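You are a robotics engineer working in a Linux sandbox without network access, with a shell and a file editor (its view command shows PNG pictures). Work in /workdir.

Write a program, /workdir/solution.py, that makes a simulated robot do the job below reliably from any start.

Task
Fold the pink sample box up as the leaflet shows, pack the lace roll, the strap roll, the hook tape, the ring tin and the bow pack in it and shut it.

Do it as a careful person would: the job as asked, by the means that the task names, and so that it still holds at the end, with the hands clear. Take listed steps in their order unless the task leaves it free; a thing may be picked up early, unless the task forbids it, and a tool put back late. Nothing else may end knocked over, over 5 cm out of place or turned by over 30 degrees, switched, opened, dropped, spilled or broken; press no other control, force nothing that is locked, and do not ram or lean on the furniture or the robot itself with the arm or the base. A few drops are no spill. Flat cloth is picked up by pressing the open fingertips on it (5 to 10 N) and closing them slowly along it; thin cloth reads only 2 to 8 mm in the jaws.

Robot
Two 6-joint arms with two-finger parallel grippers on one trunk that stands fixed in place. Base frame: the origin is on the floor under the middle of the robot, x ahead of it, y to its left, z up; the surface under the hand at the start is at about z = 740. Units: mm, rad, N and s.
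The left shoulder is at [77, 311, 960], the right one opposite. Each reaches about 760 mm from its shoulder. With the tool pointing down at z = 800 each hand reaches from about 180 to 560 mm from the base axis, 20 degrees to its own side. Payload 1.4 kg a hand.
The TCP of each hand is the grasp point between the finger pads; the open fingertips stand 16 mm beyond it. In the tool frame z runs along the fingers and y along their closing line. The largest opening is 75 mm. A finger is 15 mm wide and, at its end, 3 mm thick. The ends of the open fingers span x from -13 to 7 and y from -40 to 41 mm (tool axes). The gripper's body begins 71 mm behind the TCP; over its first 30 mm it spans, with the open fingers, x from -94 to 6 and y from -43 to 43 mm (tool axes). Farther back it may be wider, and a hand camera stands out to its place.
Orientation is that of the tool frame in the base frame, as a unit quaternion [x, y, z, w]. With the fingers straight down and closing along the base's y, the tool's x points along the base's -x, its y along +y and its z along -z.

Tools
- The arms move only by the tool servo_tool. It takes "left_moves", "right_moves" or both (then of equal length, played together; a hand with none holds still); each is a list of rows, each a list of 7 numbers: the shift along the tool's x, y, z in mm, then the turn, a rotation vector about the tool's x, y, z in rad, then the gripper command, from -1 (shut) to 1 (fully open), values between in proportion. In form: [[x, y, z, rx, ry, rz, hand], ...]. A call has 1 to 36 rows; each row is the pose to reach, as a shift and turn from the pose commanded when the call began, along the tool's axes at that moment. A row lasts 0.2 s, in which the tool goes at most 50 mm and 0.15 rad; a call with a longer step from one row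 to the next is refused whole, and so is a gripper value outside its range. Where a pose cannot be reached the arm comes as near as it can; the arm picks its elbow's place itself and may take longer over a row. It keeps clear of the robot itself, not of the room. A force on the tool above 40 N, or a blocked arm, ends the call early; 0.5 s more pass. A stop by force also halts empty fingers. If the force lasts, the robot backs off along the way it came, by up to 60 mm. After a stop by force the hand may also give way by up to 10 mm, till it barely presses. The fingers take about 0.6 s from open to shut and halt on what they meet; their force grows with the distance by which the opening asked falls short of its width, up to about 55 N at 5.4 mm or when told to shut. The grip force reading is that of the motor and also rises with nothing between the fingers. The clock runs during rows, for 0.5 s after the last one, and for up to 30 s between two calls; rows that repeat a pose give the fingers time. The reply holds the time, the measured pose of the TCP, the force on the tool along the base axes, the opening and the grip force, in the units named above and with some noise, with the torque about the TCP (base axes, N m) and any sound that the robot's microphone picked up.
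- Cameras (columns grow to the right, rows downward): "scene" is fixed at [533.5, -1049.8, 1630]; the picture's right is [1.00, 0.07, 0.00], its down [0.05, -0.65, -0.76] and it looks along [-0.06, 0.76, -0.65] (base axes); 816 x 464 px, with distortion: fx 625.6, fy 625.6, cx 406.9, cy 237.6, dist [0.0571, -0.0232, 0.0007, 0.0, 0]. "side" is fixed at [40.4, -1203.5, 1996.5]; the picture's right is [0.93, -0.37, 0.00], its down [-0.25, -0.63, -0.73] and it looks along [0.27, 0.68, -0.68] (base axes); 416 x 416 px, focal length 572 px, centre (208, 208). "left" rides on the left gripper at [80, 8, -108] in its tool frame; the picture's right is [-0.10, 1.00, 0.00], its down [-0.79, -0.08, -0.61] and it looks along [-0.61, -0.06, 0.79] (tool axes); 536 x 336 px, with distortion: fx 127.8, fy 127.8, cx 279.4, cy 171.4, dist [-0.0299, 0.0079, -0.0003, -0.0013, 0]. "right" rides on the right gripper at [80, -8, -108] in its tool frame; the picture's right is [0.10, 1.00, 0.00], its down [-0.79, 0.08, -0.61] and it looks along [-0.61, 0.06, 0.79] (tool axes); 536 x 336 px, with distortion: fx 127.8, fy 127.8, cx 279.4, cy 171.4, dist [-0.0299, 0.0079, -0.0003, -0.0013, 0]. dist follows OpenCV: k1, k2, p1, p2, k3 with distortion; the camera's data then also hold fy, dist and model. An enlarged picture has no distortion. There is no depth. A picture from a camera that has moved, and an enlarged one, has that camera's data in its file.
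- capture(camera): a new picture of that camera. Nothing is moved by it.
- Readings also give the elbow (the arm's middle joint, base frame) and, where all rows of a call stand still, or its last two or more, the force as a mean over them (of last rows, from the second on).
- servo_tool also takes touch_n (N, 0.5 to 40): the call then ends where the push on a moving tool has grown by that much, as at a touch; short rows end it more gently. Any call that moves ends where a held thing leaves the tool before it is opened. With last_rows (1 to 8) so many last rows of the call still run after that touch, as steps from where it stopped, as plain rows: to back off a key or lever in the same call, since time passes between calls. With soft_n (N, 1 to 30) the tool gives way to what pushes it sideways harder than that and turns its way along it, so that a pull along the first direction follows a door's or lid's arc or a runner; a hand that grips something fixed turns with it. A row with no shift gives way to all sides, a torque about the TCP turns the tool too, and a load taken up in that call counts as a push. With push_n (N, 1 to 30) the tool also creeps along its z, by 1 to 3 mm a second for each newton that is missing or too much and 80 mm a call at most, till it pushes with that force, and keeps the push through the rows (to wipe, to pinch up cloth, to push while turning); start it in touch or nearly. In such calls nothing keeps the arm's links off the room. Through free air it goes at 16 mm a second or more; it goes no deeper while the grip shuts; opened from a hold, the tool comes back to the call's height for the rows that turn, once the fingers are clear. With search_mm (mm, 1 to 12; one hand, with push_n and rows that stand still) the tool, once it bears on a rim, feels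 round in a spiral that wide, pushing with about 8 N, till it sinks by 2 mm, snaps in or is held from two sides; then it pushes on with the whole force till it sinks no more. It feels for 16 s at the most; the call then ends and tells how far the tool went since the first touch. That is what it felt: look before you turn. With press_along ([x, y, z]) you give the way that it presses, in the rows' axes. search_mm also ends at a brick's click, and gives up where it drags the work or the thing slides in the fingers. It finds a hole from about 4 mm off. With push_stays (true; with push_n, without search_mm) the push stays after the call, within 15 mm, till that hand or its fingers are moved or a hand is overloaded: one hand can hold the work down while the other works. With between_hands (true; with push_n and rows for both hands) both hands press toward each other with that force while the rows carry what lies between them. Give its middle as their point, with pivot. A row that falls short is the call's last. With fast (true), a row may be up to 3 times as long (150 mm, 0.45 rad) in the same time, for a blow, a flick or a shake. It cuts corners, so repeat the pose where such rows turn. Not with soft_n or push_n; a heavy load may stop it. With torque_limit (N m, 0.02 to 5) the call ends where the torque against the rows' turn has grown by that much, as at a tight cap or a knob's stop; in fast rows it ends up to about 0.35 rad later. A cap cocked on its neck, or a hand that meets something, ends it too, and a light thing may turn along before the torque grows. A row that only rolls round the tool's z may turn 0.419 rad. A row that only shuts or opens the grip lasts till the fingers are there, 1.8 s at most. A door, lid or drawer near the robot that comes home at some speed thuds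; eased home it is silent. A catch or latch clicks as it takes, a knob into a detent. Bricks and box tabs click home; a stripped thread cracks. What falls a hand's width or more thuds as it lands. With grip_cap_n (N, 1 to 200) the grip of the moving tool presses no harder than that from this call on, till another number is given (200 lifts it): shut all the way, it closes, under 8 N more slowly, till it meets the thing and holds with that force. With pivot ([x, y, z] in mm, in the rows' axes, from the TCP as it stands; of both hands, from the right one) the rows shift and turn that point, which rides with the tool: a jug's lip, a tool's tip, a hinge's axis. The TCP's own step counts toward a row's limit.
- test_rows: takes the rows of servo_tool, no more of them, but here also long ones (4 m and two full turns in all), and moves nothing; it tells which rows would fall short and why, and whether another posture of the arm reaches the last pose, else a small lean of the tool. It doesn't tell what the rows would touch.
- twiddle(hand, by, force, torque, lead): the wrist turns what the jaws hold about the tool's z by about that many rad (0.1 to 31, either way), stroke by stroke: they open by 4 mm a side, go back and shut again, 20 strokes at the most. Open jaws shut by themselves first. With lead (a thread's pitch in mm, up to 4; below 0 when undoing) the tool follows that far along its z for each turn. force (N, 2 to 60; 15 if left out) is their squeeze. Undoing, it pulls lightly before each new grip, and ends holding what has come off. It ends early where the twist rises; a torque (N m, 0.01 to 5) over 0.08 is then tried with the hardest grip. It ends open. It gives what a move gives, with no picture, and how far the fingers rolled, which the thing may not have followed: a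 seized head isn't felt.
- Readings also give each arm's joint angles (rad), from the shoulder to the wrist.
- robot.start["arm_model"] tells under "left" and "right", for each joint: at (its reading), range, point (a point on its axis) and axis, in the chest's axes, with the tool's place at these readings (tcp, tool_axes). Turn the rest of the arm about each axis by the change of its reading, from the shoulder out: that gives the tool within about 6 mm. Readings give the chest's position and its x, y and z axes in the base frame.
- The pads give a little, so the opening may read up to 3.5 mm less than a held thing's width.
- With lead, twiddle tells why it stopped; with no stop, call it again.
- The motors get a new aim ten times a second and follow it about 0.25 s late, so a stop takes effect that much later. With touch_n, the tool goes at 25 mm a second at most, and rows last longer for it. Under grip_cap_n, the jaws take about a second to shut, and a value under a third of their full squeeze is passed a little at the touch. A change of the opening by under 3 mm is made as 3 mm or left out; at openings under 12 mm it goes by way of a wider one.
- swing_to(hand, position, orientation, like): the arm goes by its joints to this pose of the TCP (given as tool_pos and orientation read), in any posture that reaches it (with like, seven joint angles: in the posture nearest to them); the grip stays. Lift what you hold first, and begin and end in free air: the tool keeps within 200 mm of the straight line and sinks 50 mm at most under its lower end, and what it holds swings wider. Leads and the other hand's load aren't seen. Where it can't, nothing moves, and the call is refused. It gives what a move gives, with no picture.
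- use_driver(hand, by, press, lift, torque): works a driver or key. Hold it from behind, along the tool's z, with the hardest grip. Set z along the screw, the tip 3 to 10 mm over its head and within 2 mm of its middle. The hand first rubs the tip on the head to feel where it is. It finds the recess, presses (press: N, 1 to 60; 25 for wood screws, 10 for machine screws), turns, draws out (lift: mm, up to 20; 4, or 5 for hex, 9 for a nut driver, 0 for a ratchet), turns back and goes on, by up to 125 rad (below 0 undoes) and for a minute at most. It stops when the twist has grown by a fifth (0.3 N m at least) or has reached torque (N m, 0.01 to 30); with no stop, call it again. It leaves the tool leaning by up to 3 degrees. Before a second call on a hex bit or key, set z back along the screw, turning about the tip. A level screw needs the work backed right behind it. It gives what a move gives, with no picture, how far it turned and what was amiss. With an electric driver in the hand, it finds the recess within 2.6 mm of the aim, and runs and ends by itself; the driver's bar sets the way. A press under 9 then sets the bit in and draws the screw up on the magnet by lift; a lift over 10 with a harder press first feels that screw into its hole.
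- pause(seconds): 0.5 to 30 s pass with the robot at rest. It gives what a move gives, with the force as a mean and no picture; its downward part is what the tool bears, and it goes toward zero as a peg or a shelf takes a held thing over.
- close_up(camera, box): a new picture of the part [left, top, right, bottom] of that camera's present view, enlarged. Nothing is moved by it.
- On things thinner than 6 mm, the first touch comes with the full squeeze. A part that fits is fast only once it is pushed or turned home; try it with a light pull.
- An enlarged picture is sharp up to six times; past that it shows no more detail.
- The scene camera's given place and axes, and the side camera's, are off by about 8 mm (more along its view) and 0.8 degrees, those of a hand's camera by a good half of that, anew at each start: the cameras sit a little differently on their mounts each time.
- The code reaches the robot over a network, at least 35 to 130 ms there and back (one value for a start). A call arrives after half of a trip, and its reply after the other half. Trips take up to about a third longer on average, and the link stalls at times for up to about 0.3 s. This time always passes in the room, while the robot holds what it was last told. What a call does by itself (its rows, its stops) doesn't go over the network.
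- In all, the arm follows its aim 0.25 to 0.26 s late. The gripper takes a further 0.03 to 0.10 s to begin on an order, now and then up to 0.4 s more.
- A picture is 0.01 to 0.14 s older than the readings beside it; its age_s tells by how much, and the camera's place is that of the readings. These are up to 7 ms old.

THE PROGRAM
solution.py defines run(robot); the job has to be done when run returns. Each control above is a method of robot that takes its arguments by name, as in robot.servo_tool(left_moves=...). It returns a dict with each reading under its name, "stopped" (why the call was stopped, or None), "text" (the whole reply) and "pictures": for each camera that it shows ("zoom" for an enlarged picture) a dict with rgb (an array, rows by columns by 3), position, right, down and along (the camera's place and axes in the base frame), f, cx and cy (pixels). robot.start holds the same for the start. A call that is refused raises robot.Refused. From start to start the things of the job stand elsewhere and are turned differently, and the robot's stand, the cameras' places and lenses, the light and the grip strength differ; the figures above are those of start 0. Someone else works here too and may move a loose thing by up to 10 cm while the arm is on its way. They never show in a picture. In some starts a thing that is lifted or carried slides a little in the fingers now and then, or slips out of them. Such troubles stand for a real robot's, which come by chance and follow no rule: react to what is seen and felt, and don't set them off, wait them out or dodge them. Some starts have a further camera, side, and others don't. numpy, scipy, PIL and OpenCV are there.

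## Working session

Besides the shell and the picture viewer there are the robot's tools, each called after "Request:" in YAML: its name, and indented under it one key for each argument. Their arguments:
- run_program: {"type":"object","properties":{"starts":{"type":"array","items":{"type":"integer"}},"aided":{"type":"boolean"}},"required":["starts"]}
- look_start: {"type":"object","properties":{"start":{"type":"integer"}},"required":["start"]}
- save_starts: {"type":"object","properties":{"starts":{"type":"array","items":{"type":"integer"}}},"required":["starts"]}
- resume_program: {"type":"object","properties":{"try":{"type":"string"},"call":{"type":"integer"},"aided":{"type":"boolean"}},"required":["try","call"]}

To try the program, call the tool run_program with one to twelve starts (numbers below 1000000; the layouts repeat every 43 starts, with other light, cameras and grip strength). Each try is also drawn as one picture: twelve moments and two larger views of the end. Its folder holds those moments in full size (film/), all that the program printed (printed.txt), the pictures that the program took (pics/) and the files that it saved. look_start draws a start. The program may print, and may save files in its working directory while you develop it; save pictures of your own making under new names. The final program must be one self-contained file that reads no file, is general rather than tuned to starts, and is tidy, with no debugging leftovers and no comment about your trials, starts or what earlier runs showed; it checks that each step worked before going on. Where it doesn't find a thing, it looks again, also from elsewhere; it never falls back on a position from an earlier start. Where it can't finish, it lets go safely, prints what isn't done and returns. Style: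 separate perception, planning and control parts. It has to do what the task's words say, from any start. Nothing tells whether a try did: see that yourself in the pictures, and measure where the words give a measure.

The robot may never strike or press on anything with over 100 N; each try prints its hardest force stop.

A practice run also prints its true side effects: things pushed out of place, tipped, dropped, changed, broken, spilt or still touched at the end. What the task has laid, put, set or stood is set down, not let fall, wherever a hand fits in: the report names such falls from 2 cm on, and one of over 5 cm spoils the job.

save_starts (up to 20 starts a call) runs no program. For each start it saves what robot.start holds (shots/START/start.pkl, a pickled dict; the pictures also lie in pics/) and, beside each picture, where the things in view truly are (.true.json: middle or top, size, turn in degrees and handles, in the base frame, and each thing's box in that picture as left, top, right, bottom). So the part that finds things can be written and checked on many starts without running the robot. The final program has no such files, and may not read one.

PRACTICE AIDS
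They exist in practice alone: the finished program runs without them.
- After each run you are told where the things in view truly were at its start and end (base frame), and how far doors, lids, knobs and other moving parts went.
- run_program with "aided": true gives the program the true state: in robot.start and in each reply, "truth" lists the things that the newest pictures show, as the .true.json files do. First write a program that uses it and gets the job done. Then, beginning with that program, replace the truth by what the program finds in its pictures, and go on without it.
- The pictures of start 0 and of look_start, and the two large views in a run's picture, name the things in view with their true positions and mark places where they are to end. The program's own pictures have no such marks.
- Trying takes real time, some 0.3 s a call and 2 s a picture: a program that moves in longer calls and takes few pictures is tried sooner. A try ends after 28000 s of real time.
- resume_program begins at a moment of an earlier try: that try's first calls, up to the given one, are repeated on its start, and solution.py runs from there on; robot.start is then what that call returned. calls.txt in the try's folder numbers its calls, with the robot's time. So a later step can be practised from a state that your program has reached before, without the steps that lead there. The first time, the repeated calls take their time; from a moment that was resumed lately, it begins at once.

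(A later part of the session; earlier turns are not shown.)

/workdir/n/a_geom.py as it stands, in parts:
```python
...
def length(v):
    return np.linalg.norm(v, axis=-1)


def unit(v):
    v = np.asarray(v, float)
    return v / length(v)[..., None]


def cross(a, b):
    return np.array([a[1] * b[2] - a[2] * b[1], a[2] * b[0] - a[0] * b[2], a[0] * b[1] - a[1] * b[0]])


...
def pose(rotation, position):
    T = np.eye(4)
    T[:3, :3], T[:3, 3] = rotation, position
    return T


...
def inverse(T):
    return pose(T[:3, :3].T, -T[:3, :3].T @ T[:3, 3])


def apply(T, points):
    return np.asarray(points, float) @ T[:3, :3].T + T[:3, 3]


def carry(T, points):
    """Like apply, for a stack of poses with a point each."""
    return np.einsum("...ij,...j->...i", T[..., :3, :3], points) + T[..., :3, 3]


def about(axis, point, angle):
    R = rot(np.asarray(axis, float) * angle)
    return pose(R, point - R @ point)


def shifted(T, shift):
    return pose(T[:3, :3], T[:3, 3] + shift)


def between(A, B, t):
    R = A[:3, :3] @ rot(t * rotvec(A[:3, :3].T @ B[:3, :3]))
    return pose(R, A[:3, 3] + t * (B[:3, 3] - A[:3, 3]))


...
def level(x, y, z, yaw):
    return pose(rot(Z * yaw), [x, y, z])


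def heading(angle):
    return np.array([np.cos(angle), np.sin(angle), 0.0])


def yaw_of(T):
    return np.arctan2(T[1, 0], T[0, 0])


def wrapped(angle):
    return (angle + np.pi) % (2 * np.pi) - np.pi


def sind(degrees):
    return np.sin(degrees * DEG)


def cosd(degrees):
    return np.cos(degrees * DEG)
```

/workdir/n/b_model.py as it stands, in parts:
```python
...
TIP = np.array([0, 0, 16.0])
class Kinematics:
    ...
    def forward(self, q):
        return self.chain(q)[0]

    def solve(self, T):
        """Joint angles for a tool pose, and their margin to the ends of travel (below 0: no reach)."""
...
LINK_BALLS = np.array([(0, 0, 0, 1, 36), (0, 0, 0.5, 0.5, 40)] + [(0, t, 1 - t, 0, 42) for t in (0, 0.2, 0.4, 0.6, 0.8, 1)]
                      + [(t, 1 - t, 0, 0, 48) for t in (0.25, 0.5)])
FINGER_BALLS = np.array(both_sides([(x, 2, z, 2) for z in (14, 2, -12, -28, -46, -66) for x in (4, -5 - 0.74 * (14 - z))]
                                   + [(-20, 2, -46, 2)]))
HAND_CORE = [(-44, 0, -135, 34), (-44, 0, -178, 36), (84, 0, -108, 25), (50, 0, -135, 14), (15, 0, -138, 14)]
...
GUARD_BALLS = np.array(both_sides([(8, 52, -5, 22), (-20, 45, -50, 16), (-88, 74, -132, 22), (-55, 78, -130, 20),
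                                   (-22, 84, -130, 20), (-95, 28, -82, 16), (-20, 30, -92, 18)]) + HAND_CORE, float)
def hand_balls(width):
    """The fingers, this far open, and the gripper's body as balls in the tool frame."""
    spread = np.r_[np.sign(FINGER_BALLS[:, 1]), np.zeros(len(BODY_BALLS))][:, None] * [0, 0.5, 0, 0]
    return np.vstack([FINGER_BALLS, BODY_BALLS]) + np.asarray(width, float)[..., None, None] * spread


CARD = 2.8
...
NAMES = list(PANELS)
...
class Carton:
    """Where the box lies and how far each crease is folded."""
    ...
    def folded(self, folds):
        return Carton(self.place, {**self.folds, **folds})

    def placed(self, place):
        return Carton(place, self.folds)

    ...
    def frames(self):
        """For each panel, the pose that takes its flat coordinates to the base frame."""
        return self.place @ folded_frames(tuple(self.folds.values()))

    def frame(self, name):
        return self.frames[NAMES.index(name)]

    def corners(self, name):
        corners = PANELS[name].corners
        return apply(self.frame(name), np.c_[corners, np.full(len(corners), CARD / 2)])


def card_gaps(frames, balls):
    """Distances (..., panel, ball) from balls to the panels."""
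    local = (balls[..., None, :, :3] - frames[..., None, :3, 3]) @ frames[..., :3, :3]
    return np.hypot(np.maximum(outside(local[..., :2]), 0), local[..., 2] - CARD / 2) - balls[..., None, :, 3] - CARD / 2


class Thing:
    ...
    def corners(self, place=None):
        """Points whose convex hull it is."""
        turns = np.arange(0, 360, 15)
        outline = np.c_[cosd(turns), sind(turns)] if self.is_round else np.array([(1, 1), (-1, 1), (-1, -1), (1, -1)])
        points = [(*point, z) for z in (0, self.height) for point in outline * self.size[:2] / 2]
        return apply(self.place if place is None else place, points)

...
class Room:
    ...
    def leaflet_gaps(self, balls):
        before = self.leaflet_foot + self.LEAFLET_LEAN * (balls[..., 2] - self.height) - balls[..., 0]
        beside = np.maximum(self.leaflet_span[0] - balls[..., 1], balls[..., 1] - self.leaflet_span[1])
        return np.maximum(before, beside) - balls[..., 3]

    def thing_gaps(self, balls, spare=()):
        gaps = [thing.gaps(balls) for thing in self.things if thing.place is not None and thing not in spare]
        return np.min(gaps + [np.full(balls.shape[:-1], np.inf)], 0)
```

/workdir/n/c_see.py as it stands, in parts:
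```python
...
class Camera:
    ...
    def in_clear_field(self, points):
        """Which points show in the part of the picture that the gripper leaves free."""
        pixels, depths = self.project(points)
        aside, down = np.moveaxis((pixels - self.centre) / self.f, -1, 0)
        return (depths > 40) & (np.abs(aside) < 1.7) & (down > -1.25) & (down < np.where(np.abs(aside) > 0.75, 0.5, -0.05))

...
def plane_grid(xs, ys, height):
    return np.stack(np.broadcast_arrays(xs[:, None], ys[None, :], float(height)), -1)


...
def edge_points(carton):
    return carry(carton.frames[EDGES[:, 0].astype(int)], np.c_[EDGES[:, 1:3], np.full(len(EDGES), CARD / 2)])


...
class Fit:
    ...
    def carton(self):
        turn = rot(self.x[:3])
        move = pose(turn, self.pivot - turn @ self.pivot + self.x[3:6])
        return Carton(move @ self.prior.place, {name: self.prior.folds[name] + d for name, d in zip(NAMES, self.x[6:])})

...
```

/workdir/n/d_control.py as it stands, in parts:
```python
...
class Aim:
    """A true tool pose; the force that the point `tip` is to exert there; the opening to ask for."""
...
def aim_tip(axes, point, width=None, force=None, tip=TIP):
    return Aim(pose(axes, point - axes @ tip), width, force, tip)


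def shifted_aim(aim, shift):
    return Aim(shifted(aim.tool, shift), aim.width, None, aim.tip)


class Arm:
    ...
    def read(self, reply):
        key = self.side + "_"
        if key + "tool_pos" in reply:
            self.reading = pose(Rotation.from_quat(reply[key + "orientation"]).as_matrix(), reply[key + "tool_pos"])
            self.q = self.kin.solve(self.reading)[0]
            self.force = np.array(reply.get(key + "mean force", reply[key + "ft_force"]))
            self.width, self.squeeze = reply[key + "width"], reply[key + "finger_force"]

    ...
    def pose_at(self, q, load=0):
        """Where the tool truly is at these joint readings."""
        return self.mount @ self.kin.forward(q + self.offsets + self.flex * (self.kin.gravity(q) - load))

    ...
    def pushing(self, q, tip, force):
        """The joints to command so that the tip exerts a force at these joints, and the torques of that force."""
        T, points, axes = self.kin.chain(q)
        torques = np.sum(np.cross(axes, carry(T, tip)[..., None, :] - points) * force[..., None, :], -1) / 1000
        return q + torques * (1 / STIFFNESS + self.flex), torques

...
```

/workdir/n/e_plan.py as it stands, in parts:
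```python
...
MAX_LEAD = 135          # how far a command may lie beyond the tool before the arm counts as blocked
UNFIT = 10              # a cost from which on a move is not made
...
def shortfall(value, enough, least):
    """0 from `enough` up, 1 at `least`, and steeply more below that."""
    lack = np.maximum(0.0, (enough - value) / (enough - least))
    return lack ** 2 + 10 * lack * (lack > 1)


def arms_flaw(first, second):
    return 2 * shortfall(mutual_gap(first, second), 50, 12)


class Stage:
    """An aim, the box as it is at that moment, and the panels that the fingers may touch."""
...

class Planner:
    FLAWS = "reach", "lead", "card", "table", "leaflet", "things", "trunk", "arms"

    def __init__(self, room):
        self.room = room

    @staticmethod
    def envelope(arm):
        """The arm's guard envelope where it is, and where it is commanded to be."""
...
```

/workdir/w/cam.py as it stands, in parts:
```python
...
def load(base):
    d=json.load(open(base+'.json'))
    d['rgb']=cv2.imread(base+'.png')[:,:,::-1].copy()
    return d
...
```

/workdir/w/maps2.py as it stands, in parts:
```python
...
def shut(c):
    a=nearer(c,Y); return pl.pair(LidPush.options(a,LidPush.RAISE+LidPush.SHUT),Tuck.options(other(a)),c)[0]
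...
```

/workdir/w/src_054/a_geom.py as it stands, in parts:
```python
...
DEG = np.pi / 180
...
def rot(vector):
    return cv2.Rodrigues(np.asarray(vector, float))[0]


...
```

```bash
cd /workdir; python3 - <<'P'
s=open('n/b_model.py').read()
s=s.replace("+ [(-20, 2, -46, 2)]))","+ [(-20, 2, -46, 2), (1, 7, -28, 6), (0, 11, -46, 9)]))")
s=s.replace('''    def thing_gaps(self''','''    def shelf_gaps(self, balls):
        """Past the table's ends there may be furniture."""
        return np.minimum(balls[..., 1] - self.ends[0] + 120, self.ends[1] + 20 - balls[..., 1]) - balls[..., 3]

    def thing_gaps(self''')
open('n/b_model.py','w').write(s)

s=open('n/e_plan.py').read()
s=s[:s.index('class Planner:')]+'''class Sketch:
    """Stages as arrays, with how near each brings the hand to the card."""

    def __init__(self, stages):
        self.tools, self.tips, self.forces = (np.array([getattr(s.aim, key) for s in stages]) for key in ("tool", "tip", "force"))
        self.frames = np.array([stage.carton.frames for stage in stages])
        self.hands = hand_balls([stage.width for stage in stages])
        balls = np.concatenate([carry(self.tools[:, None], self.hands[..., :3]), self.hands[..., 3:]], -1)
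        gaps, fingers = card_gaps(self.frames, balls), len(FINGER_BALLS)
        touched = np.array([[name in stage.touching for name in NAMES] for stage in stages])
        self.card = np.maximum(shortfall(gaps[..., fingers:].min((1, 2)), 20, 2),
                               shortfall((gaps[..., :fingers].min(2) + 1000 * touched).min(1), 8, 1))


class Need:
    """The variants of a move for one hand, and perhaps of a helping move for the other, in one state of the box."""

    def __init__(self, carton, moves, helpers=()):
        self.place = carton.place
        self.moves, self.helpers = (self.sketched(group, carton) for group in (moves, helpers))

    @staticmethod
    def sketched(moves, carton):
        groups = {arm: list(group) for arm, group in itertools.groupby(moves, lambda move: move.arm)}
        return {arm: (group, Sketch([stage for move in group for stage in move.stages(carton)])) for arm, group in groups.items()}


def parking(arm):
    return pose(frame([0.25, 0, -1], x=-X), [250, 420 * arm.sign, 970])


def lookouts(arm):
    """Poses from which the hand's camera overlooks the table."""
    return [pose(frame([lean, 0, -1], x=-X), [x, y * arm.sign, z])
            for x, y, z, lean in ((300, 210, 1030, 0.1), (400, 320, 1010, 0.5), (390, 90, 990, 0.3))]


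class Planner:
    FLAWS = "reach", "lead", "card", "table", "support", "furniture", "things", "trunk", "arms"

    def __init__(self, room, arms):
        self.room, self.arms = room, arms

    def other(self, arm):
        return self.arms[arm is self.arms[0]]

    @staticmethod
    def envelope(arm):
        """The arm's guard envelope where it is, and where it is commanded to be."""
        return arm.kin.balls(np.array([arm.q, arm.wanted]), GUARD_BALLS).reshape(-1, 4)

    def flaws(self, arm, sketch, other=None, spare=(), motion=np.eye(4)):
        """For each stage (moved along with the box) a row of its FLAWS, and the arm's guard envelope there."""
        room, fingers, links = self.room, len(FINGER_BALLS), len(LINK_BALLS)
        tools, forces = motion @ sketch.tools, sketch.forces @ motion[:3, :3].T
        rest, margin = arm.joints(tools)
        flaws, guards = np.zeros((len(tools), len(self.FLAWS))), np.zeros((len(tools), 2 * (len(GUARD_BALLS) + links), 4))
        flaws[:, 0] = shortfall(margin, 0.3, 0.02)
        some = margin > -0.02
        if some.any():
            tools, forces, tips, rest = tools[some], forces[some], sketch.tips[some], rest[some]
            ordered = arm.pushing(rest, tips, forces)[0]
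            lead = length(arm.kin.forward(ordered)[:, :3, 3] - arm.kin.forward(rest)[:, :3, 3])
            balls = arm.kin.balls(arm.kin.solve(tools)[0], sketch.hands[some])
            envelopes = [arm.kin.balls(q, GUARD_BALLS) for q in (rest, ordered)]
            guards[some] = np.concatenate(envelopes, 1)
            flaws[some, 1:] = np.stack([
                1.5 * shortfall(-lead, -70, -MAX_LEAD) + shortfall(arm.kin.margin(ordered), 0.1, 0.01) * (lead > 1),
                sketch.card[some] + shortfall(card_gaps(motion @ sketch.frames[some], balls[:, -links:]).min((1, 2)), 20, 2),
                shortfall(np.min(balls[:, fingers:, 2] - balls[:, fingers:, 3], 1) - room.height, 25, 6),
                shortfall(carry(tools, tips)[:, 0] - room.near_edge, 25, 8) * (forces[:, 2] < -8),
                shortfall(np.minimum(room.leaflet_gaps(balls), room.shelf_gaps(balls)).min(1), 30, 8),
                shortfall(room.thing_gaps(balls, spare).min(1), 12, 2),
                shortfall(np.minimum(*map(trunk_gap, envelopes)), 45, 15),
                0 * lead if other is None else arms_flaw(guards[some], other)], 1)
        return flaws, guards

    def rate(self, arm, moves, sketch, *more):
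        """(cost, move, guard envelope, flaws) for the variants of a move, cheapest first."""
        flaws, guards = self.flaws(arm, sketch, *more)
        worst = flaws.reshape(len(moves), -1, len(self.FLAWS)).max(1)
        return sorted(((move.dislike + row.sum(), move, swept, row)
                       for move, row, swept in zip(moves, worst, guards.reshape(len(moves), -1, 4))), key=lambda entry: entry[0])

    def alone(self, need, spare=(), motion=np.eye(4)):
        """The variants of a move for one hand, rated with the other one parked."""
        rated = []
        for arm, group in need.moves.items():
            idle = self.other(arm)
            rated += self.rate(arm, *group, idle.kin.balls(idle.joints(parking(idle))[0], GUARD_BALLS), spare, motion)
        return sorted(rated, key=lambda entry: entry[0])

    def meet(self, need, spare=(), place=None):
        """The least cost at which a need is met (with the box at another place), and the move and helper for it."""
        motion = np.eye(4) if place is None else place @ inverse(need.place)
        if not need.helpers:
            return *self.alone(need, spare, motion)[0][:2], None
        best = UNFIT, None, None
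        for arm, group in need.moves.items():
            moves = [entry for entry in self.rate(arm, *group, None, spare, motion) if entry[0] < best[0]]
            if moves:
                helpers = self.rate(self.other(arm), *need.helpers[self.other(arm)], None, spare, motion)[:200]
                costs, guards = (np.array([entry[k] for entry in helpers]) for k in (0, 2))
                for cost, move, swept, _ in moves:
                    count = np.searchsorted(costs, best[0] - cost)
                    totals = cost + costs[:count] + arms_flaw(guards[:count], swept)
                    if count and totals.min() < best[0]:
                        best = totals.min(), move, helpers[totals.argmin()][1]
        return best

    # -- where to work on the box --

    def sweep(self, carton, place):
        """The box on its way to a place."""
        return [carton.placed(between(carton.place, place, share)) for share in np.linspace(0, 1, 7)]

    def berth(self, centres, radius, sweep):
        """How much room things at these places have to spare beside the box, on its way and at its end."""
        balls = np.c_[centres[:, :2], np.full(len(centres), self.room.height + 10), np.full(len(centres), radius)]
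        gaps = card_gaps(np.array([carton.frames for carton in sweep]), balls).min(1)
        return np.minimum(gaps[1:].min(0) - 14, gaps[-1] - 40)

    def in_the_way(self, sweep):
        return [thing for thing in self.room.things if self.berth(thing.place[None, :3, 3], thing.radius, sweep)[0] < 0]

    def overhang(self, place):
        return self.room.near_edge - Carton(place).corners("base")[:, 0].min()

    def best_place(self, carton, needs, on_table, may_turn):
        """Where the first need is met and, as far as can be, the later ones; the things that are in the way there."""
        x, y, yaw = *carton.place[:2, 3], yaw_of(carton.place)
        side = 1 if np.cos(yaw) < 0 else -1
        yaws = (90 + side * (90 + np.arange(-40, 41, 10))) * DEG if may_turn else [yaw]
        places = [level(x, side * y, self.room.height, yaw) for x in range(350, 531, 20) for y in (0, 40, 80, 130) for yaw in yaws]
        candidates = []
        for place in [carton.place] + places:
            sweep = self.sweep(carton, place)
            rims = np.array([np.c_[edge_points(step), np.zeros(len(EDGES))] for step in sweep])
            gaps = self.room.leaflet_gaps(rims).min(1)
            effort = 0 if place is carton.place else 0.8 + length(place[:2, 3] - [x, y]) / 300 + abs(wrapped(yaw_of(place) - yaw)) / 2
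            if effort and (gaps[-1] < 20 or gaps.min() < min(15, gaps[0] - 1) or place[0, 3] < self.room.near_edge + 70):
                continue
            if not (on_table and self.overhang(place) > (-12 if effort else 0)):
                things = self.in_the_way(sweep)
                candidates.append((effort + 0.4 * len(things), place, things))
        best = np.inf, None, None
        for cost, place, things in sorted(candidates, key=lambda candidate: candidate[0]):
            for index, need in enumerate(needs):
                if cost < best[0]:
                    more = self.meet(need, things, place)[0]
                    cost += 0.6 * min(more, 3.5) if index else 1.5 * more if more < UNFIT else np.inf
            if cost < best[0]:
                best = cost, place, things
        return best[1:]

    # -- ways through the air --

    def raised(self, arm, tool, height):
        """Joints within reach that have the fingertips about this high over the table, or higher."""
        lift = max(0, self.room.height + height - apply(tool, TIP)[2])
        return np.clip(arm.joints(shifted(tool, Z * lift))[0], arm.kin.range[:, 0] + 0.03, arm.kin.range[:, 1] - 0.03)

    def ways(self, arm, start, goal, height):
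        """Joint waypoints from over one pose to over another, each way with its dislike."""
        first, last = self.raised(arm, start, height), self.raised(arm, goal, height)
        yield 0, [first, last]
        middle = arm.pose_at((first + last) / 2)
        aside = cross(Z, unit(goal[:3, 3] - start[:3, 3] + 1e-3 * Y))
        for shift in (90, -90, 170, -170):
            yield abs(shift) / 600, [first, self.raised(arm, shifted(middle, aside * shift), height), last]
        yield 0.2, [first, np.r_[first[:5], last[5]], last]
        yield 0.3, [first, np.r_[last[:5], first[5]], last]
        yield 0.5, [first] + [np.r_[q[0], -0.1, 1.3, 1.2, np.pi / 2, q[5]] for q in (first, last)] + [last]

    def route(self, arm, goal, carton, load=None):
        """The best way to over a pose, clear of the box, the room and the other arm. A load is carried low."""
        best, least, other = None, np.inf, self.envelope(self.other(arm))
        rim = None if load is None else apply(inverse(arm.aim.tool), load.corners())
        for height in (85, 130, 200, 270) if load is None else (25, 50, 70, 130, 180, 225):
            for cost, way in self.ways(arm, arm.aim.tool, goal, height):
                cost += height / (500 if load is None else 150)
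                if cost > least:
                    continue
                tools = arm.pose_at(np.vstack([np.linspace(a, b, 3 + int(25 * np.abs(b - a).max())) for a, b in zip(way, way[1:])]))
                stages = [Stage(Aim(tool), carton, width=75 if load is None else arm.width) for tool in tools]
                cost += self.flaws(arm, Sketch(stages), other, [load])[0].max(0)[1:].sum()
                low = carry(tools, TIP)[:, 2].min() - self.room.height
                if load is None:
                    cost += shortfall(low, 70, 45)
                else:
                    balls = np.pad(carry(tools[:, None], rim), ((0, 0), (0, 0), (0, 1)))
                    gap = min(card_gaps(carton.frames, balls).min(), self.room.thing_gaps(balls, [load]).min(),
                              self.room.leaflet_gaps(balls).min(), balls[..., 2].min() - self.room.height)
                    cost += shortfall(gap, 16, 8) + 1.5 * (balls[..., 0].mean(1).min() < self.room.near_edge + 5)
                if cost < least:
                    best, least = way, cost
        return best, least

    def sighting_poses(self, camera, blank, count):
        """Varied poses from which a hand's camera sees much of the blank's outline, from high to low."""
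        arm, random, tools = camera.arm, np.random.default_rng(0), []
        for _ in range(900):
            down = -Z + np.r_[random.uniform(-0.65, 0.65, 2), 0]
            point = [random.uniform(300, 560), arm.sign * random.uniform(-100, 280), self.room.height + random.uniform(75, 150)]
            tool = aim_tip(frame(down, x=heading(random.uniform(-np.pi, np.pi))), np.array(point)).tool
            if camera.put(tool).in_clear_field(edge_points(blank)).mean() > 0.4:
                tools.append(tool)
        flaws = self.flaws(arm, Sketch([Stage(Aim(tool), blank, width=75) for tool in tools]), self.envelope(self.other(arm)))[0]
        tools = np.array(tools)[flaws.sum(1) < 0.1]
        joints, chosen = arm.joints(tools)[0], [int(tools[:, 2, 3].argmax())]
        apart = length((joints[:, None] - joints) * [1.5, 1.5, 1.5, 1, 1, 0.4])
        while len(chosen) < count:
            chosen.append(int(apart[chosen].min(0).argmax()))
        order = [chosen.pop(0)]
        while chosen:
            order.append(chosen.pop(int(apart[order[-1], chosen].argmin())))
        return tools[order]
'''
s=s.replace("from high to low","the highest first")
open('n/e_plan.py','w').write(s)
P
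cat > n/e_moves.py <<'P'


# ---------------------------------------------------------------------------
# Planning: the moves, each in many variants. A move has an arm, a dislike,
# and stages by which it is judged.
# ---------------------------------------------------------------------------

def crease_of(carton, name, along=0.0):
    """A point of a panel's crease, and the way out from it while the panel lies flat."""
    panel = PANELS[name]
    T = carton.frame(panel.parent)
    return apply(T, panel.crease + panel.axis * (panel.edge @ panel.axis + along)), T[:3, :3] @ panel.out


def peak_for(rest):
    """How far a crease has to be bent so that it springs back to this angle."""
    return rest / 0.66 + 14


class Straddle:
    """One hand across a crease: one finger stands on the parent panel, the other lifts the edge."""

    TILT = 32
    LEANS = -12, -6, 0, 6, 12

    def __init__(self, arm, name, side, lean, along, press=22):
        self.arm, self.name, self.side, self.lean, self.along = arm, name, side, lean, along
        self.effort = 1.3 if name == "lid flap" else 1.08 if "wing" in name else 1      # short, wide panels are stiffer
        self.press = press * self.effort
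        self.panels = (name, "inner wall") if name == "wall top" else (name,)
        self.depth = sum(PANELS[panel].depth for panel in self.panels)
        self.dislike = abs(lean) / 60 + (lean / 24) ** 2 + abs(along) / 300 + (22 - press) / 8

    def rest(self, carton):
        return sum(carton.folds[panel] for panel in self.panels)

    def axes(self, out, tilt):
        return frame(out * sind(tilt) - Z * cosd(tilt), y=(out * cosd(tilt) + Z * sind(tilt)) * self.side) \
            @ rot(self.lean * DEG * Y)

    def stand(self, carton, tilt, inset, height, width, press=0, ask=None):
        """The inner fingertip `inset` inside the crease and `height` over the card."""
        crease, out = crease_of(carton, self.name, self.along)
        axes = self.axes(out, tilt)
        tip = np.array([5 * np.clip(-10 * axes[2, 0], -1, 1), -self.side * width / 2, 16])
        return aim_tip(axes, crease - out * inset + Z * (CARD / 2 + height), ask, -Z * press, tip)

    def clasp(self, carton, angle, radius, ask=None):
        """The fingers flat on both faces of the panel, their tips `radius` from the crease."""
        crease, out = crease_of(carton, self.name, self.along)
        return aim_tip(self.axes(out, angle - 90), crease + radius * (out * cosd(angle) + Z * sind(angle)), ask)

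    def inset(self, rest):
        return min(68 - self.depth * cosd(rest), 0.7 * self.depth)

    def span(self, rest, tilt):
        """The opening at which the edge stays where it met the outer finger."""
        inset = self.inset(rest)
        rise = min(0.85, (max(0, self.depth * sind(rest) - 2) + inset * sind(tilt)) / self.depth)
        return self.depth * np.sqrt(1 - rise ** 2) + inset * cosd(tilt)

    def opening(self, inset, angle):
        """The opening at which the fully tilted hand has the panel at this angle."""
        beyond = (angle - 90 - self.TILT) * DEG
        if beyond < 0:
            return inset * cosd(self.TILT) - self.depth * np.sin(beyond) + CARD / 2
        return inset * (cosd(self.TILT) - sind(self.TILT) * np.tan(beyond)) + CARD / 2 / np.cos(beyond)

    def stances(self, carton, inset, steps):
        touch = self.panels + (PANELS[self.name].parent,)
        return [Stage(self.stand(carton, tilt, inset, 0, width, self.press), carton, touch, width) for tilt, width in steps]

    def stages(self, carton):
        return self.stances(carton, self.inset(self.rest(carton)), ((-2, 75), (self.TILT, 45), (self.TILT, 25)))

    @classmethod
    def need(cls, arms, carton, name):
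        reach = 25 if "wing" in name or name == "wall top" else 56
        return Need(carton, [cls(arm, name, side, lean, along * reach, press) for arm in arms for side in (1, -1)
                             for lean in cls.LEANS for along in (-1, -0.5, 0, 0.5, 1) for press in (22, 19.5)])


class Overfold(Straddle):
    """The same grip from farther inside: the outer fingertip passes over the crease and presses the panel down."""

    LEANS = -24, -16, -8, 0, 8, 16, 24

    def inset(self, rest=None):
        return 48 if "wing" in self.name else 52

    def stages(self, carton):
        return self.stances(carton, self.inset(), ((10, 75), (self.TILT, 28)))


class Clasp:
    """A standing panel between the fingers: to draw the box to a place by it, or to bend it back."""

    def __init__(self, grip, ends):
        self.arm, self.grip, self.ends = grip.arm, grip, ends
        self.dislike = abs(grip.lean) / 60 + abs(grip.along) / 150

    def aim(self, carton, height=0, ask=None):
        return shifted_aim(self.grip.clasp(carton, carton.folds[self.grip.name], 17, ask), Z * height)

    def stages(self, carton):
        return [Stage(self.aim(state), state, (self.grip.name,), 30) for state in self.ends]

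    @classmethod
    def need(cls, arms, names, states):
        return Need(states[0], [cls(Straddle(arm, name, side, lean, along), states) for arm in arms for name in names
                                for side in (1, -1) for lean in range(-30, 31, 10) for along in (-30, 0, 30)])


class Hold:
    """Fingertips pressed on a panel that lies on the table: both if the hand stands level, else shut."""

    def __init__(self, arm, spot, turn, lean, press, tilt=0, places=()):
        self.arm, self.spot, self.turn, self.lean, self.tilt, self.press = arm, spot, turn, lean, tilt, press
        self.width, self.places = 0 if tilt else 60, places
        self.dislike = np.hypot(lean, tilt) / 60 + 0.2 * bool(tilt)

    def aim(self, carton, height=0, pressing=False):
        axes = carton.place[:3, :3] @ frame(-Z, x=heading(self.turn * DEG)) @ rot([self.tilt * DEG, self.lean * DEG, 0])
        tip = np.array([5 * np.clip(-10 * axes[2, 0], -1, 1), -3 * np.sign(axes[2, 1]) * bool(self.tilt), 16])
        return aim_tip(axes, apply(carton.place, [*self.spot, CARD + height]), self.width, -Z * self.press * pressing, tip)

    def stages(self, carton):
        flat = [name for name in ("base", "front wall", "wall top", "inner wall", "back wall", "lid") if abs(carton.folds[name]) < 10]
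        return [Stage(self.aim(state, 0, True), state, flat) for state in [carton] + [carton.placed(p) for p in self.places]]

    @classmethod
    def options(cls, arms, spots, press, tilts=(0,), places=()):
        return [cls(arm, spot, turn, lean, press, tilt, places) for arm in arms for spot in spots for turn in range(0, 360, 30)
                for lean in (-24, -12, 0, 12, 24) for tilt in tilts]


def roles(arms, carton, direction):
    """The arm on the side to which this direction of the box points, and the other one."""
    return arms[::-1] if (carton.place[:3, :3] @ direction)[1] < 0 else arms


class Roll:
    """An ear taken from above between the fingers and turned about its crease."""

    def __init__(self, arm, name, side, lean, first):
        self.arm, self.name, self.side, self.lean, self.first = arm, name, side, lean, first
        self.last = 154 if "back" in name else 143
        self.dislike = abs(lean) / 50 + (first / 40 if first < 30 else 0)

    def aim(self, carton, angle, height=0, ask=None):
        panel = PANELS[self.name]
        T = carton.folded({self.name: angle, panel.parent: 88 if angle > 30 else 94}).frame(self.name)
        up = X * np.sign(panel.edge[0])
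        axes = frame(-up, x=panel.out * self.side) @ rot(self.lean * DEG * Y)
        point = panel.crease + up * 125 + panel.out * (34 + 6 * self.side)
        return aim_tip(T[:3, :3] @ axes, apply(T, point) + Z * height, ask)

    def stages(self, carton):
        touch = (self.name, PANELS[self.name].parent)
        return [Stage(self.aim(carton, a), carton.folded({self.name: a}), touch, 20) for a in (self.first, self.last, 70)]

    @classmethod
    def need(cls, arms, carton, name):
        rest = carton.folds[name]
        rolls = [cls(arm, name, side, lean, first) for arm in arms for side in (1, -1) for lean in range(-24, 25, 8)
                 for first in ((0, 10, 20) if rest < 15 else (rest,))]
        spots = [(x, y) for x in (-40, 40) for y in (-150, -110, -40, 40, 160, 240)]
        return Need(carton, rolls, Hold.options(arms, spots, 12))


class RollOver:
    """The leading fingertip lifts the front strip by its edge, stands the wall up and rolls the rest in."""

    # inset from the crease, height, tilt, opening, push inward, push down, wall's fold, fold of the two top creases
    LIFT = [(-108, 4, -25, 0, 0, 0, 0, 25), (-95, 3, -25, 0, 0, 0, 0, 25), (-81, 3, -25, 0, 3, 0, 0, 28),
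            (-76, 13, -25, 0, 4, -1.5, 4, 36), (-68, 24, -25, 0, 4, -2, 10, 40), (-48, 46, -25, 0, 4.5, -1.5, 30, 45),
            (-33, 57, -25, 0, 4.5, 0, 45, 45), (-18, 63, -25, 0, 4.5, 1, 60, 45), (0, 65, -25, 0, 5, 2.5, 75, 45),
            (18, 62, -24, 0, 5, 4, 90, 52)]
    ROLL = [(24, 58, -20, 44, 1.5, 7, 90, 66), (25, 47, -18, 44, 1, 10, 90, 95), (23, 41, -12, 28, 0, 10, 90, 112),
            (21, 27, -5, 25, 0, 9, 90, 140), (20, 12, 0, 23, 0, 5, 90, 160), (20, 8, 0, 23, 0, 3, 90, 160)]
    PANELS = "front wall", "wall top", "inner wall", "left front ear", "right front ear"

    def __init__(self, arm, side, lean, along):
        self.arm, self.grip = arm, Straddle(arm, "front wall", side, lean, along)
        self.dislike = self.grip.dislike + abs(along) / 100

    def aim(self, carton, step, ask=None):
        inset, height, tilt, width, inward, down = step[:6]
        aim = self.grip.stand(carton, tilt, inset, height - CARD, width, ask=width if ask is None else ask)
        aim.force = inward * carton.place[:3, 1] - down * Z
        return aim

    def stages(self, carton):
        return [Stage(self.aim(carton, step), carton.folded({"front wall": step[6], "wall top": step[7] / 2, "inner wall": step[7] / 2}),
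                      self.PANELS) for step in self.LIFT[2::3] + self.LIFT[-1:]]

    @classmethod
    def need(cls, arms, carton):
        arm, helper = roles(arms, carton, -Y)
        return Need(carton, [cls(arm, side, lean, along) for side in (1, -1) for lean in range(-24, 25, 8) for along in (-20, 0, 20)],
                    Hold.options([helper], itertools.product((-20, 0, 20), (20, 35)), 20, (-25, 0, 25)))


class WingLift:
    """A standing wing lightly between the fingers, in which it may swivel, carried up along the lid's arc."""

    TOP = 56

    def __init__(self, arm, name, side, lean, follow):
        self.arm, self.follow = arm, follow
        self.grip = Straddle(arm, name, side, lean, 20 * PANELS[name].axis[1])
        self.dislike = abs(lean) / 60 + (1 - follow) / 2

    @staticmethod
    def raised(carton, angle):
        return carton.folded({"back wall": 0.75 * angle, "lid": 0.25 * angle})

    def aim(self, carton, angle, ask=None):
        flat = self.raised(carton, 0)
        clasp = self.grip.clasp(flat, carton.folds[self.grip.name], 15)
        T = self.raised(carton, angle).frame("lid")
        tool = T @ inverse(flat.frame("lid")) @ clasp.tool
        swivel = about(carton.place[:3, 0], apply(tool, [0, 0, 6]), -(1 - self.follow) * angle * DEG)
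        return Aim(swivel @ tool, ask, T[:3, 2] * min(1.5, angle / 25))

    def stages(self, carton):
        return [Stage(self.aim(carton, a), self.raised(carton, a), (self.grip.name,), 20) for a in (0, self.TOP / 2, self.TOP)]

    @classmethod
    def need(cls, arms, carton):
        arm, helper = roles(arms, carton, Y)
        return Need(carton, [cls(arm, name, side, lean, follow) for name in ("right lid wing", "left lid wing") for side in (1, -1)
                             for lean in (-20, -10, 0, 10, 20) for follow in (0.2, 0.5, 0.8)],
                    Hold.options([helper], itertools.product((-30, 0, 30), (10, 40)), 12, (-20, 0, 20)))


class LidPush:
    """Fingertips under the lid's front corner, then on its outer face ever nearer to the hinge."""

    # back wall's fold, lid's fold, the tip's distance from the hinge (0: under the corner), tilt, push, extra push down
    RAISE = [(10, 2, 0, -30, 0.3, 0), (23, 6, 0, -30, 0.8, 0), (35, 8, 0, -30, 1, 0), (48, 11, 131, -30, 1.3, 0),
             (65, 12, 122, -30, 1.5, 0.3), (80, 12, 92, -30, 2, 1), (90, 13, 62, -30, 3, 1.5), (90, 22, 48, -28, 4, 1.5)]
    SHUT = [(90, 40, 48, -30, 3.5, 1), (90, 54, 49, -32, 3, 0)]

    def __init__(self, arm, side, lean, along, shutting):
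        self.arm, self.grip = arm, Straddle(arm, "back wall", side, lean, along)
        self.steps, self.width = (self.RAISE + self.SHUT, 36) if shutting else (self.RAISE, 0)
        self.dislike = abs(lean) / 60 + abs(along) / 100

    @staticmethod
    def state(carton, step):
        return carton.folded({"back wall": step[0], "lid": step[1]})

    def aim(self, carton, step):
        distance, tilt, push, down = step[2:]
        T, out, lid = self.state(carton, step).frame("lid"), carton.place[:3, 1], PANELS["lid"]
        point = apply(T, [self.grip.along, lid.crease[1] + (distance or lid.depth), 0])
        if not distance:
            point = point + 22 * (out * sind(tilt) - Z * cosd(tilt))
        tip = [0, -(self.width / 2 + 3) * self.grip.side, 16]
        return aim_tip(self.grip.axes(out, tilt), point, self.width, push * T[:3, 2] - down * Z, tip)

    def stance(self, carton, lid, press, brace=0):
        """Both fingertips on the lid: the rear one, near the hinge, holds the box; the front one sets the lid's angle."""
        point = apply(self.state(carton, (90, lid)).frame("lid"), [self.grip.along, PANELS["lid"].crease[1] + 9, 0])
        force = -press * Z - brace * carton.place[:3, 1]
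        return aim_tip(self.grip.axes(carton.place[:3, 1], lid - 90), point, 36, force, [0, 19.5 * self.grip.side, 16])

    def from_rest(self, carton):
        """The steps from where the lid rests now."""
        wall, lid = carton.folds["back wall"], carton.folds["lid"]
        first = (wall, lid, 0 if wall + lid < 60 else 131, -30, 0, 0)
        return [first] + [step for step in self.steps if step[0] + step[1] > wall + lid + 8]

    def stages(self, carton):
        steps, touch = self.from_rest(carton), ("lid", "lid flap", "back wall")
        stages = [Stage(self.aim(carton, step), self.state(carton, step), touch) for step in steps[::-2] + steps[:1]]
        if self.width:
            stages.append(Stage(self.stance(carton, 92, 22), self.state(carton, (90, 90)), NAMES))
        return stages

    @classmethod
    def need(cls, arms, carton, shutting):
        arm, helper = roles(arms, carton, Y)
        variants = list(itertools.product((1, -1), range(-24, 25, 8), (-1, 0, 1)))
        helpers = [Tuck(helper, side, lean, 30 * along) for side, lean, along in variants] if shutting else \
            Hold.options([helper], itertools.product((-20, 0, 20), (-20, 0)), 16, (-25, 0, 25))
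        return Need(carton, [cls(arm, side, lean, 25 * along, shutting) for side, lean, along in variants], helpers)


class Tuck:
    """Shut fingers that first bear on the front wall's top, then push the flap in behind it."""

    def __init__(self, arm, side, lean, along):
        self.arm, self.roll = arm, RollOver(arm, side, lean, along)
        self.dislike = self.roll.dislike

    def aim(self, carton, height=0, pressing=False):
        return self.roll.aim(carton, (3, 48 + height, -22, 0, 3 * pressing, 13 * pressing))

    def push(self, carton, lid, flap, force=0, away=0):
        T, grip = carton.folded({"back wall": 90, "lid": lid, "lid flap": flap}).frame("lid flap"), self.roll.grip
        point = apply(T, [-grip.along, PANELS["lid flap"].crease[1] + 25, -away])
        return aim_tip(grip.axes(-carton.place[:3, 1], -38), point, 0, force * carton.place[:3, 1], [0, -3 * grip.side, 16])

    def stages(self, carton):
        touch = RollOver.PANELS + ("lid flap",)
        return [Stage(aim, carton, touch) for aim in (self.aim(carton, 0, True), self.push(carton, 77, 102, 5))]


class Grasp:
    """The fingers round a thing that stands at some place: to pick it up there, or to set it down."""

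    def __init__(self, arm, thing, place, turn, lean, play, dislike=0):
        self.arm, self.thing, self.place, self.turn, self.lean = arm, thing, place, turn, lean
        self.span = thing.size[int(turn % 180 == 0)]
        self.width = min(75, self.span + play)
        self.kind = arm, lean, self.span        # what has to stay the same while the thing is held
        self.dislike = dislike + abs(lean) / 80 + 0.5 * (self.span > 56) + 0.3 * (10 < play < 20)

    def aim(self, height=0, ask=None, place=None):
        place = self.place if place is None else place
        axes = place[:3, :3] @ frame(-Z, x=heading(self.turn * DEG)) @ rot(self.lean * DEG * Y)
        return aim_tip(axes, place[:3, 3] + Z * (10.5 + 6 * abs(sind(self.lean)) + height), ask, tip=np.array([-1, 0, 9]))

    def stages(self, carton):
        return [Stage(self.aim(height), carton, ("base",), self.width) for height in (0, 14, 55)]

    @classmethod
    def need(cls, arms, carton, thing, places, plays):
        """For places given with their dislikes."""
        return Need(carton, [cls(arm, thing, place, turn, lean, play, dislike) for arm in arms for place, dislike in places
                             for turn in range(0, 360, 22 if thing.is_round else 90) for lean in range(-36, 25, 12) for play in plays])


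def slots(carton, thing, packed, anywhere):
    """Free places in the box, each with its dislike: the four corners first, then the middle."""
    spots = [(x, 2 + y, 0) for x in (-56, 56) for y in (-34, 34)] + [(0, 2, 0 if len(packed) == 4 else 1.5)]
    if anywhere:
        spots = [(x, 2 + y, 1.5 - np.hypot(x, y) / 60) for x in range(-60, 61, 20) for y in range(-36, 37, 18)]
    places = [(carton.place @ level(x, y, CARD, 0), dislike) for x, y, dislike in spots]
    return [(place, dislike) for place, dislike in places
            if all(other.gaps(np.pad(thing.corners(place), ((0, 0), (0, 1)))).min() > 4
                   and length(other.place[:2, 3] - place[:2, 3]) > 40 for other in packed)]


def free_spots(planner, thing, sweep):
    """Places on the table for a thing, out of the box's way and within easy reach, each with its dislike."""
    room = planner.room
    spots = plane_grid(np.arange(max(room.near_edge + 55, 260), 650, 30), np.arange(room.ends[0] + 55, room.ends[1] - 60, 30),
                       room.height).reshape(-1, 3)
    balls = np.c_[spots, np.full(len(spots), thing.radius)]
    berth = planner.berth(spots, thing.radius, sweep)
    free = (berth > 8) & (room.thing_gaps(balls, [thing]) > 32) & (room.leaflet_gaps(balls) > 70)
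    stretch = np.hypot(spots[:, 0] - 60, np.abs(spots[:, 1]) - 300)
    dislikes = length(spots - thing.place[:3, 3]) / 400 + np.maximum(0, 70 - berth) / 60 + np.maximum(0, stretch - 440) / 100
    return [(level(*spots[i], yaw), dislikes[i]) for i in np.flatnonzero(free)[np.argsort(dislikes[free])[:8]]
            for yaw in ([0] if thing.is_round else np.arange(4) * np.pi / 4)]
P
sed -i 's/Hold.options(\[helper\], itertools.product(\([^)]*)\), \([^)]*)\))/Hold.options([helper], list(itertools.product(\1, \2))/' n/e_moves.py; grep -n "Hold.options" n/e_moves.py
```

```text
168:        return Need(carton, rolls, Hold.options(arms, spots, 12))
201:                    Hold.options([helper], list(itertools.product((-20, 0, 20), (20, 35))), 20, (-25, 0, 25)))
234:                    Hold.options([helper], list(itertools.product((-30, 0, 30), (10, 40))), 12, (-20, 0, 20)))
287:            Hold.options([helper], list(itertools.product((-20, 0, 20), (-20, 0))), 16, (-25, 0, 25))
```

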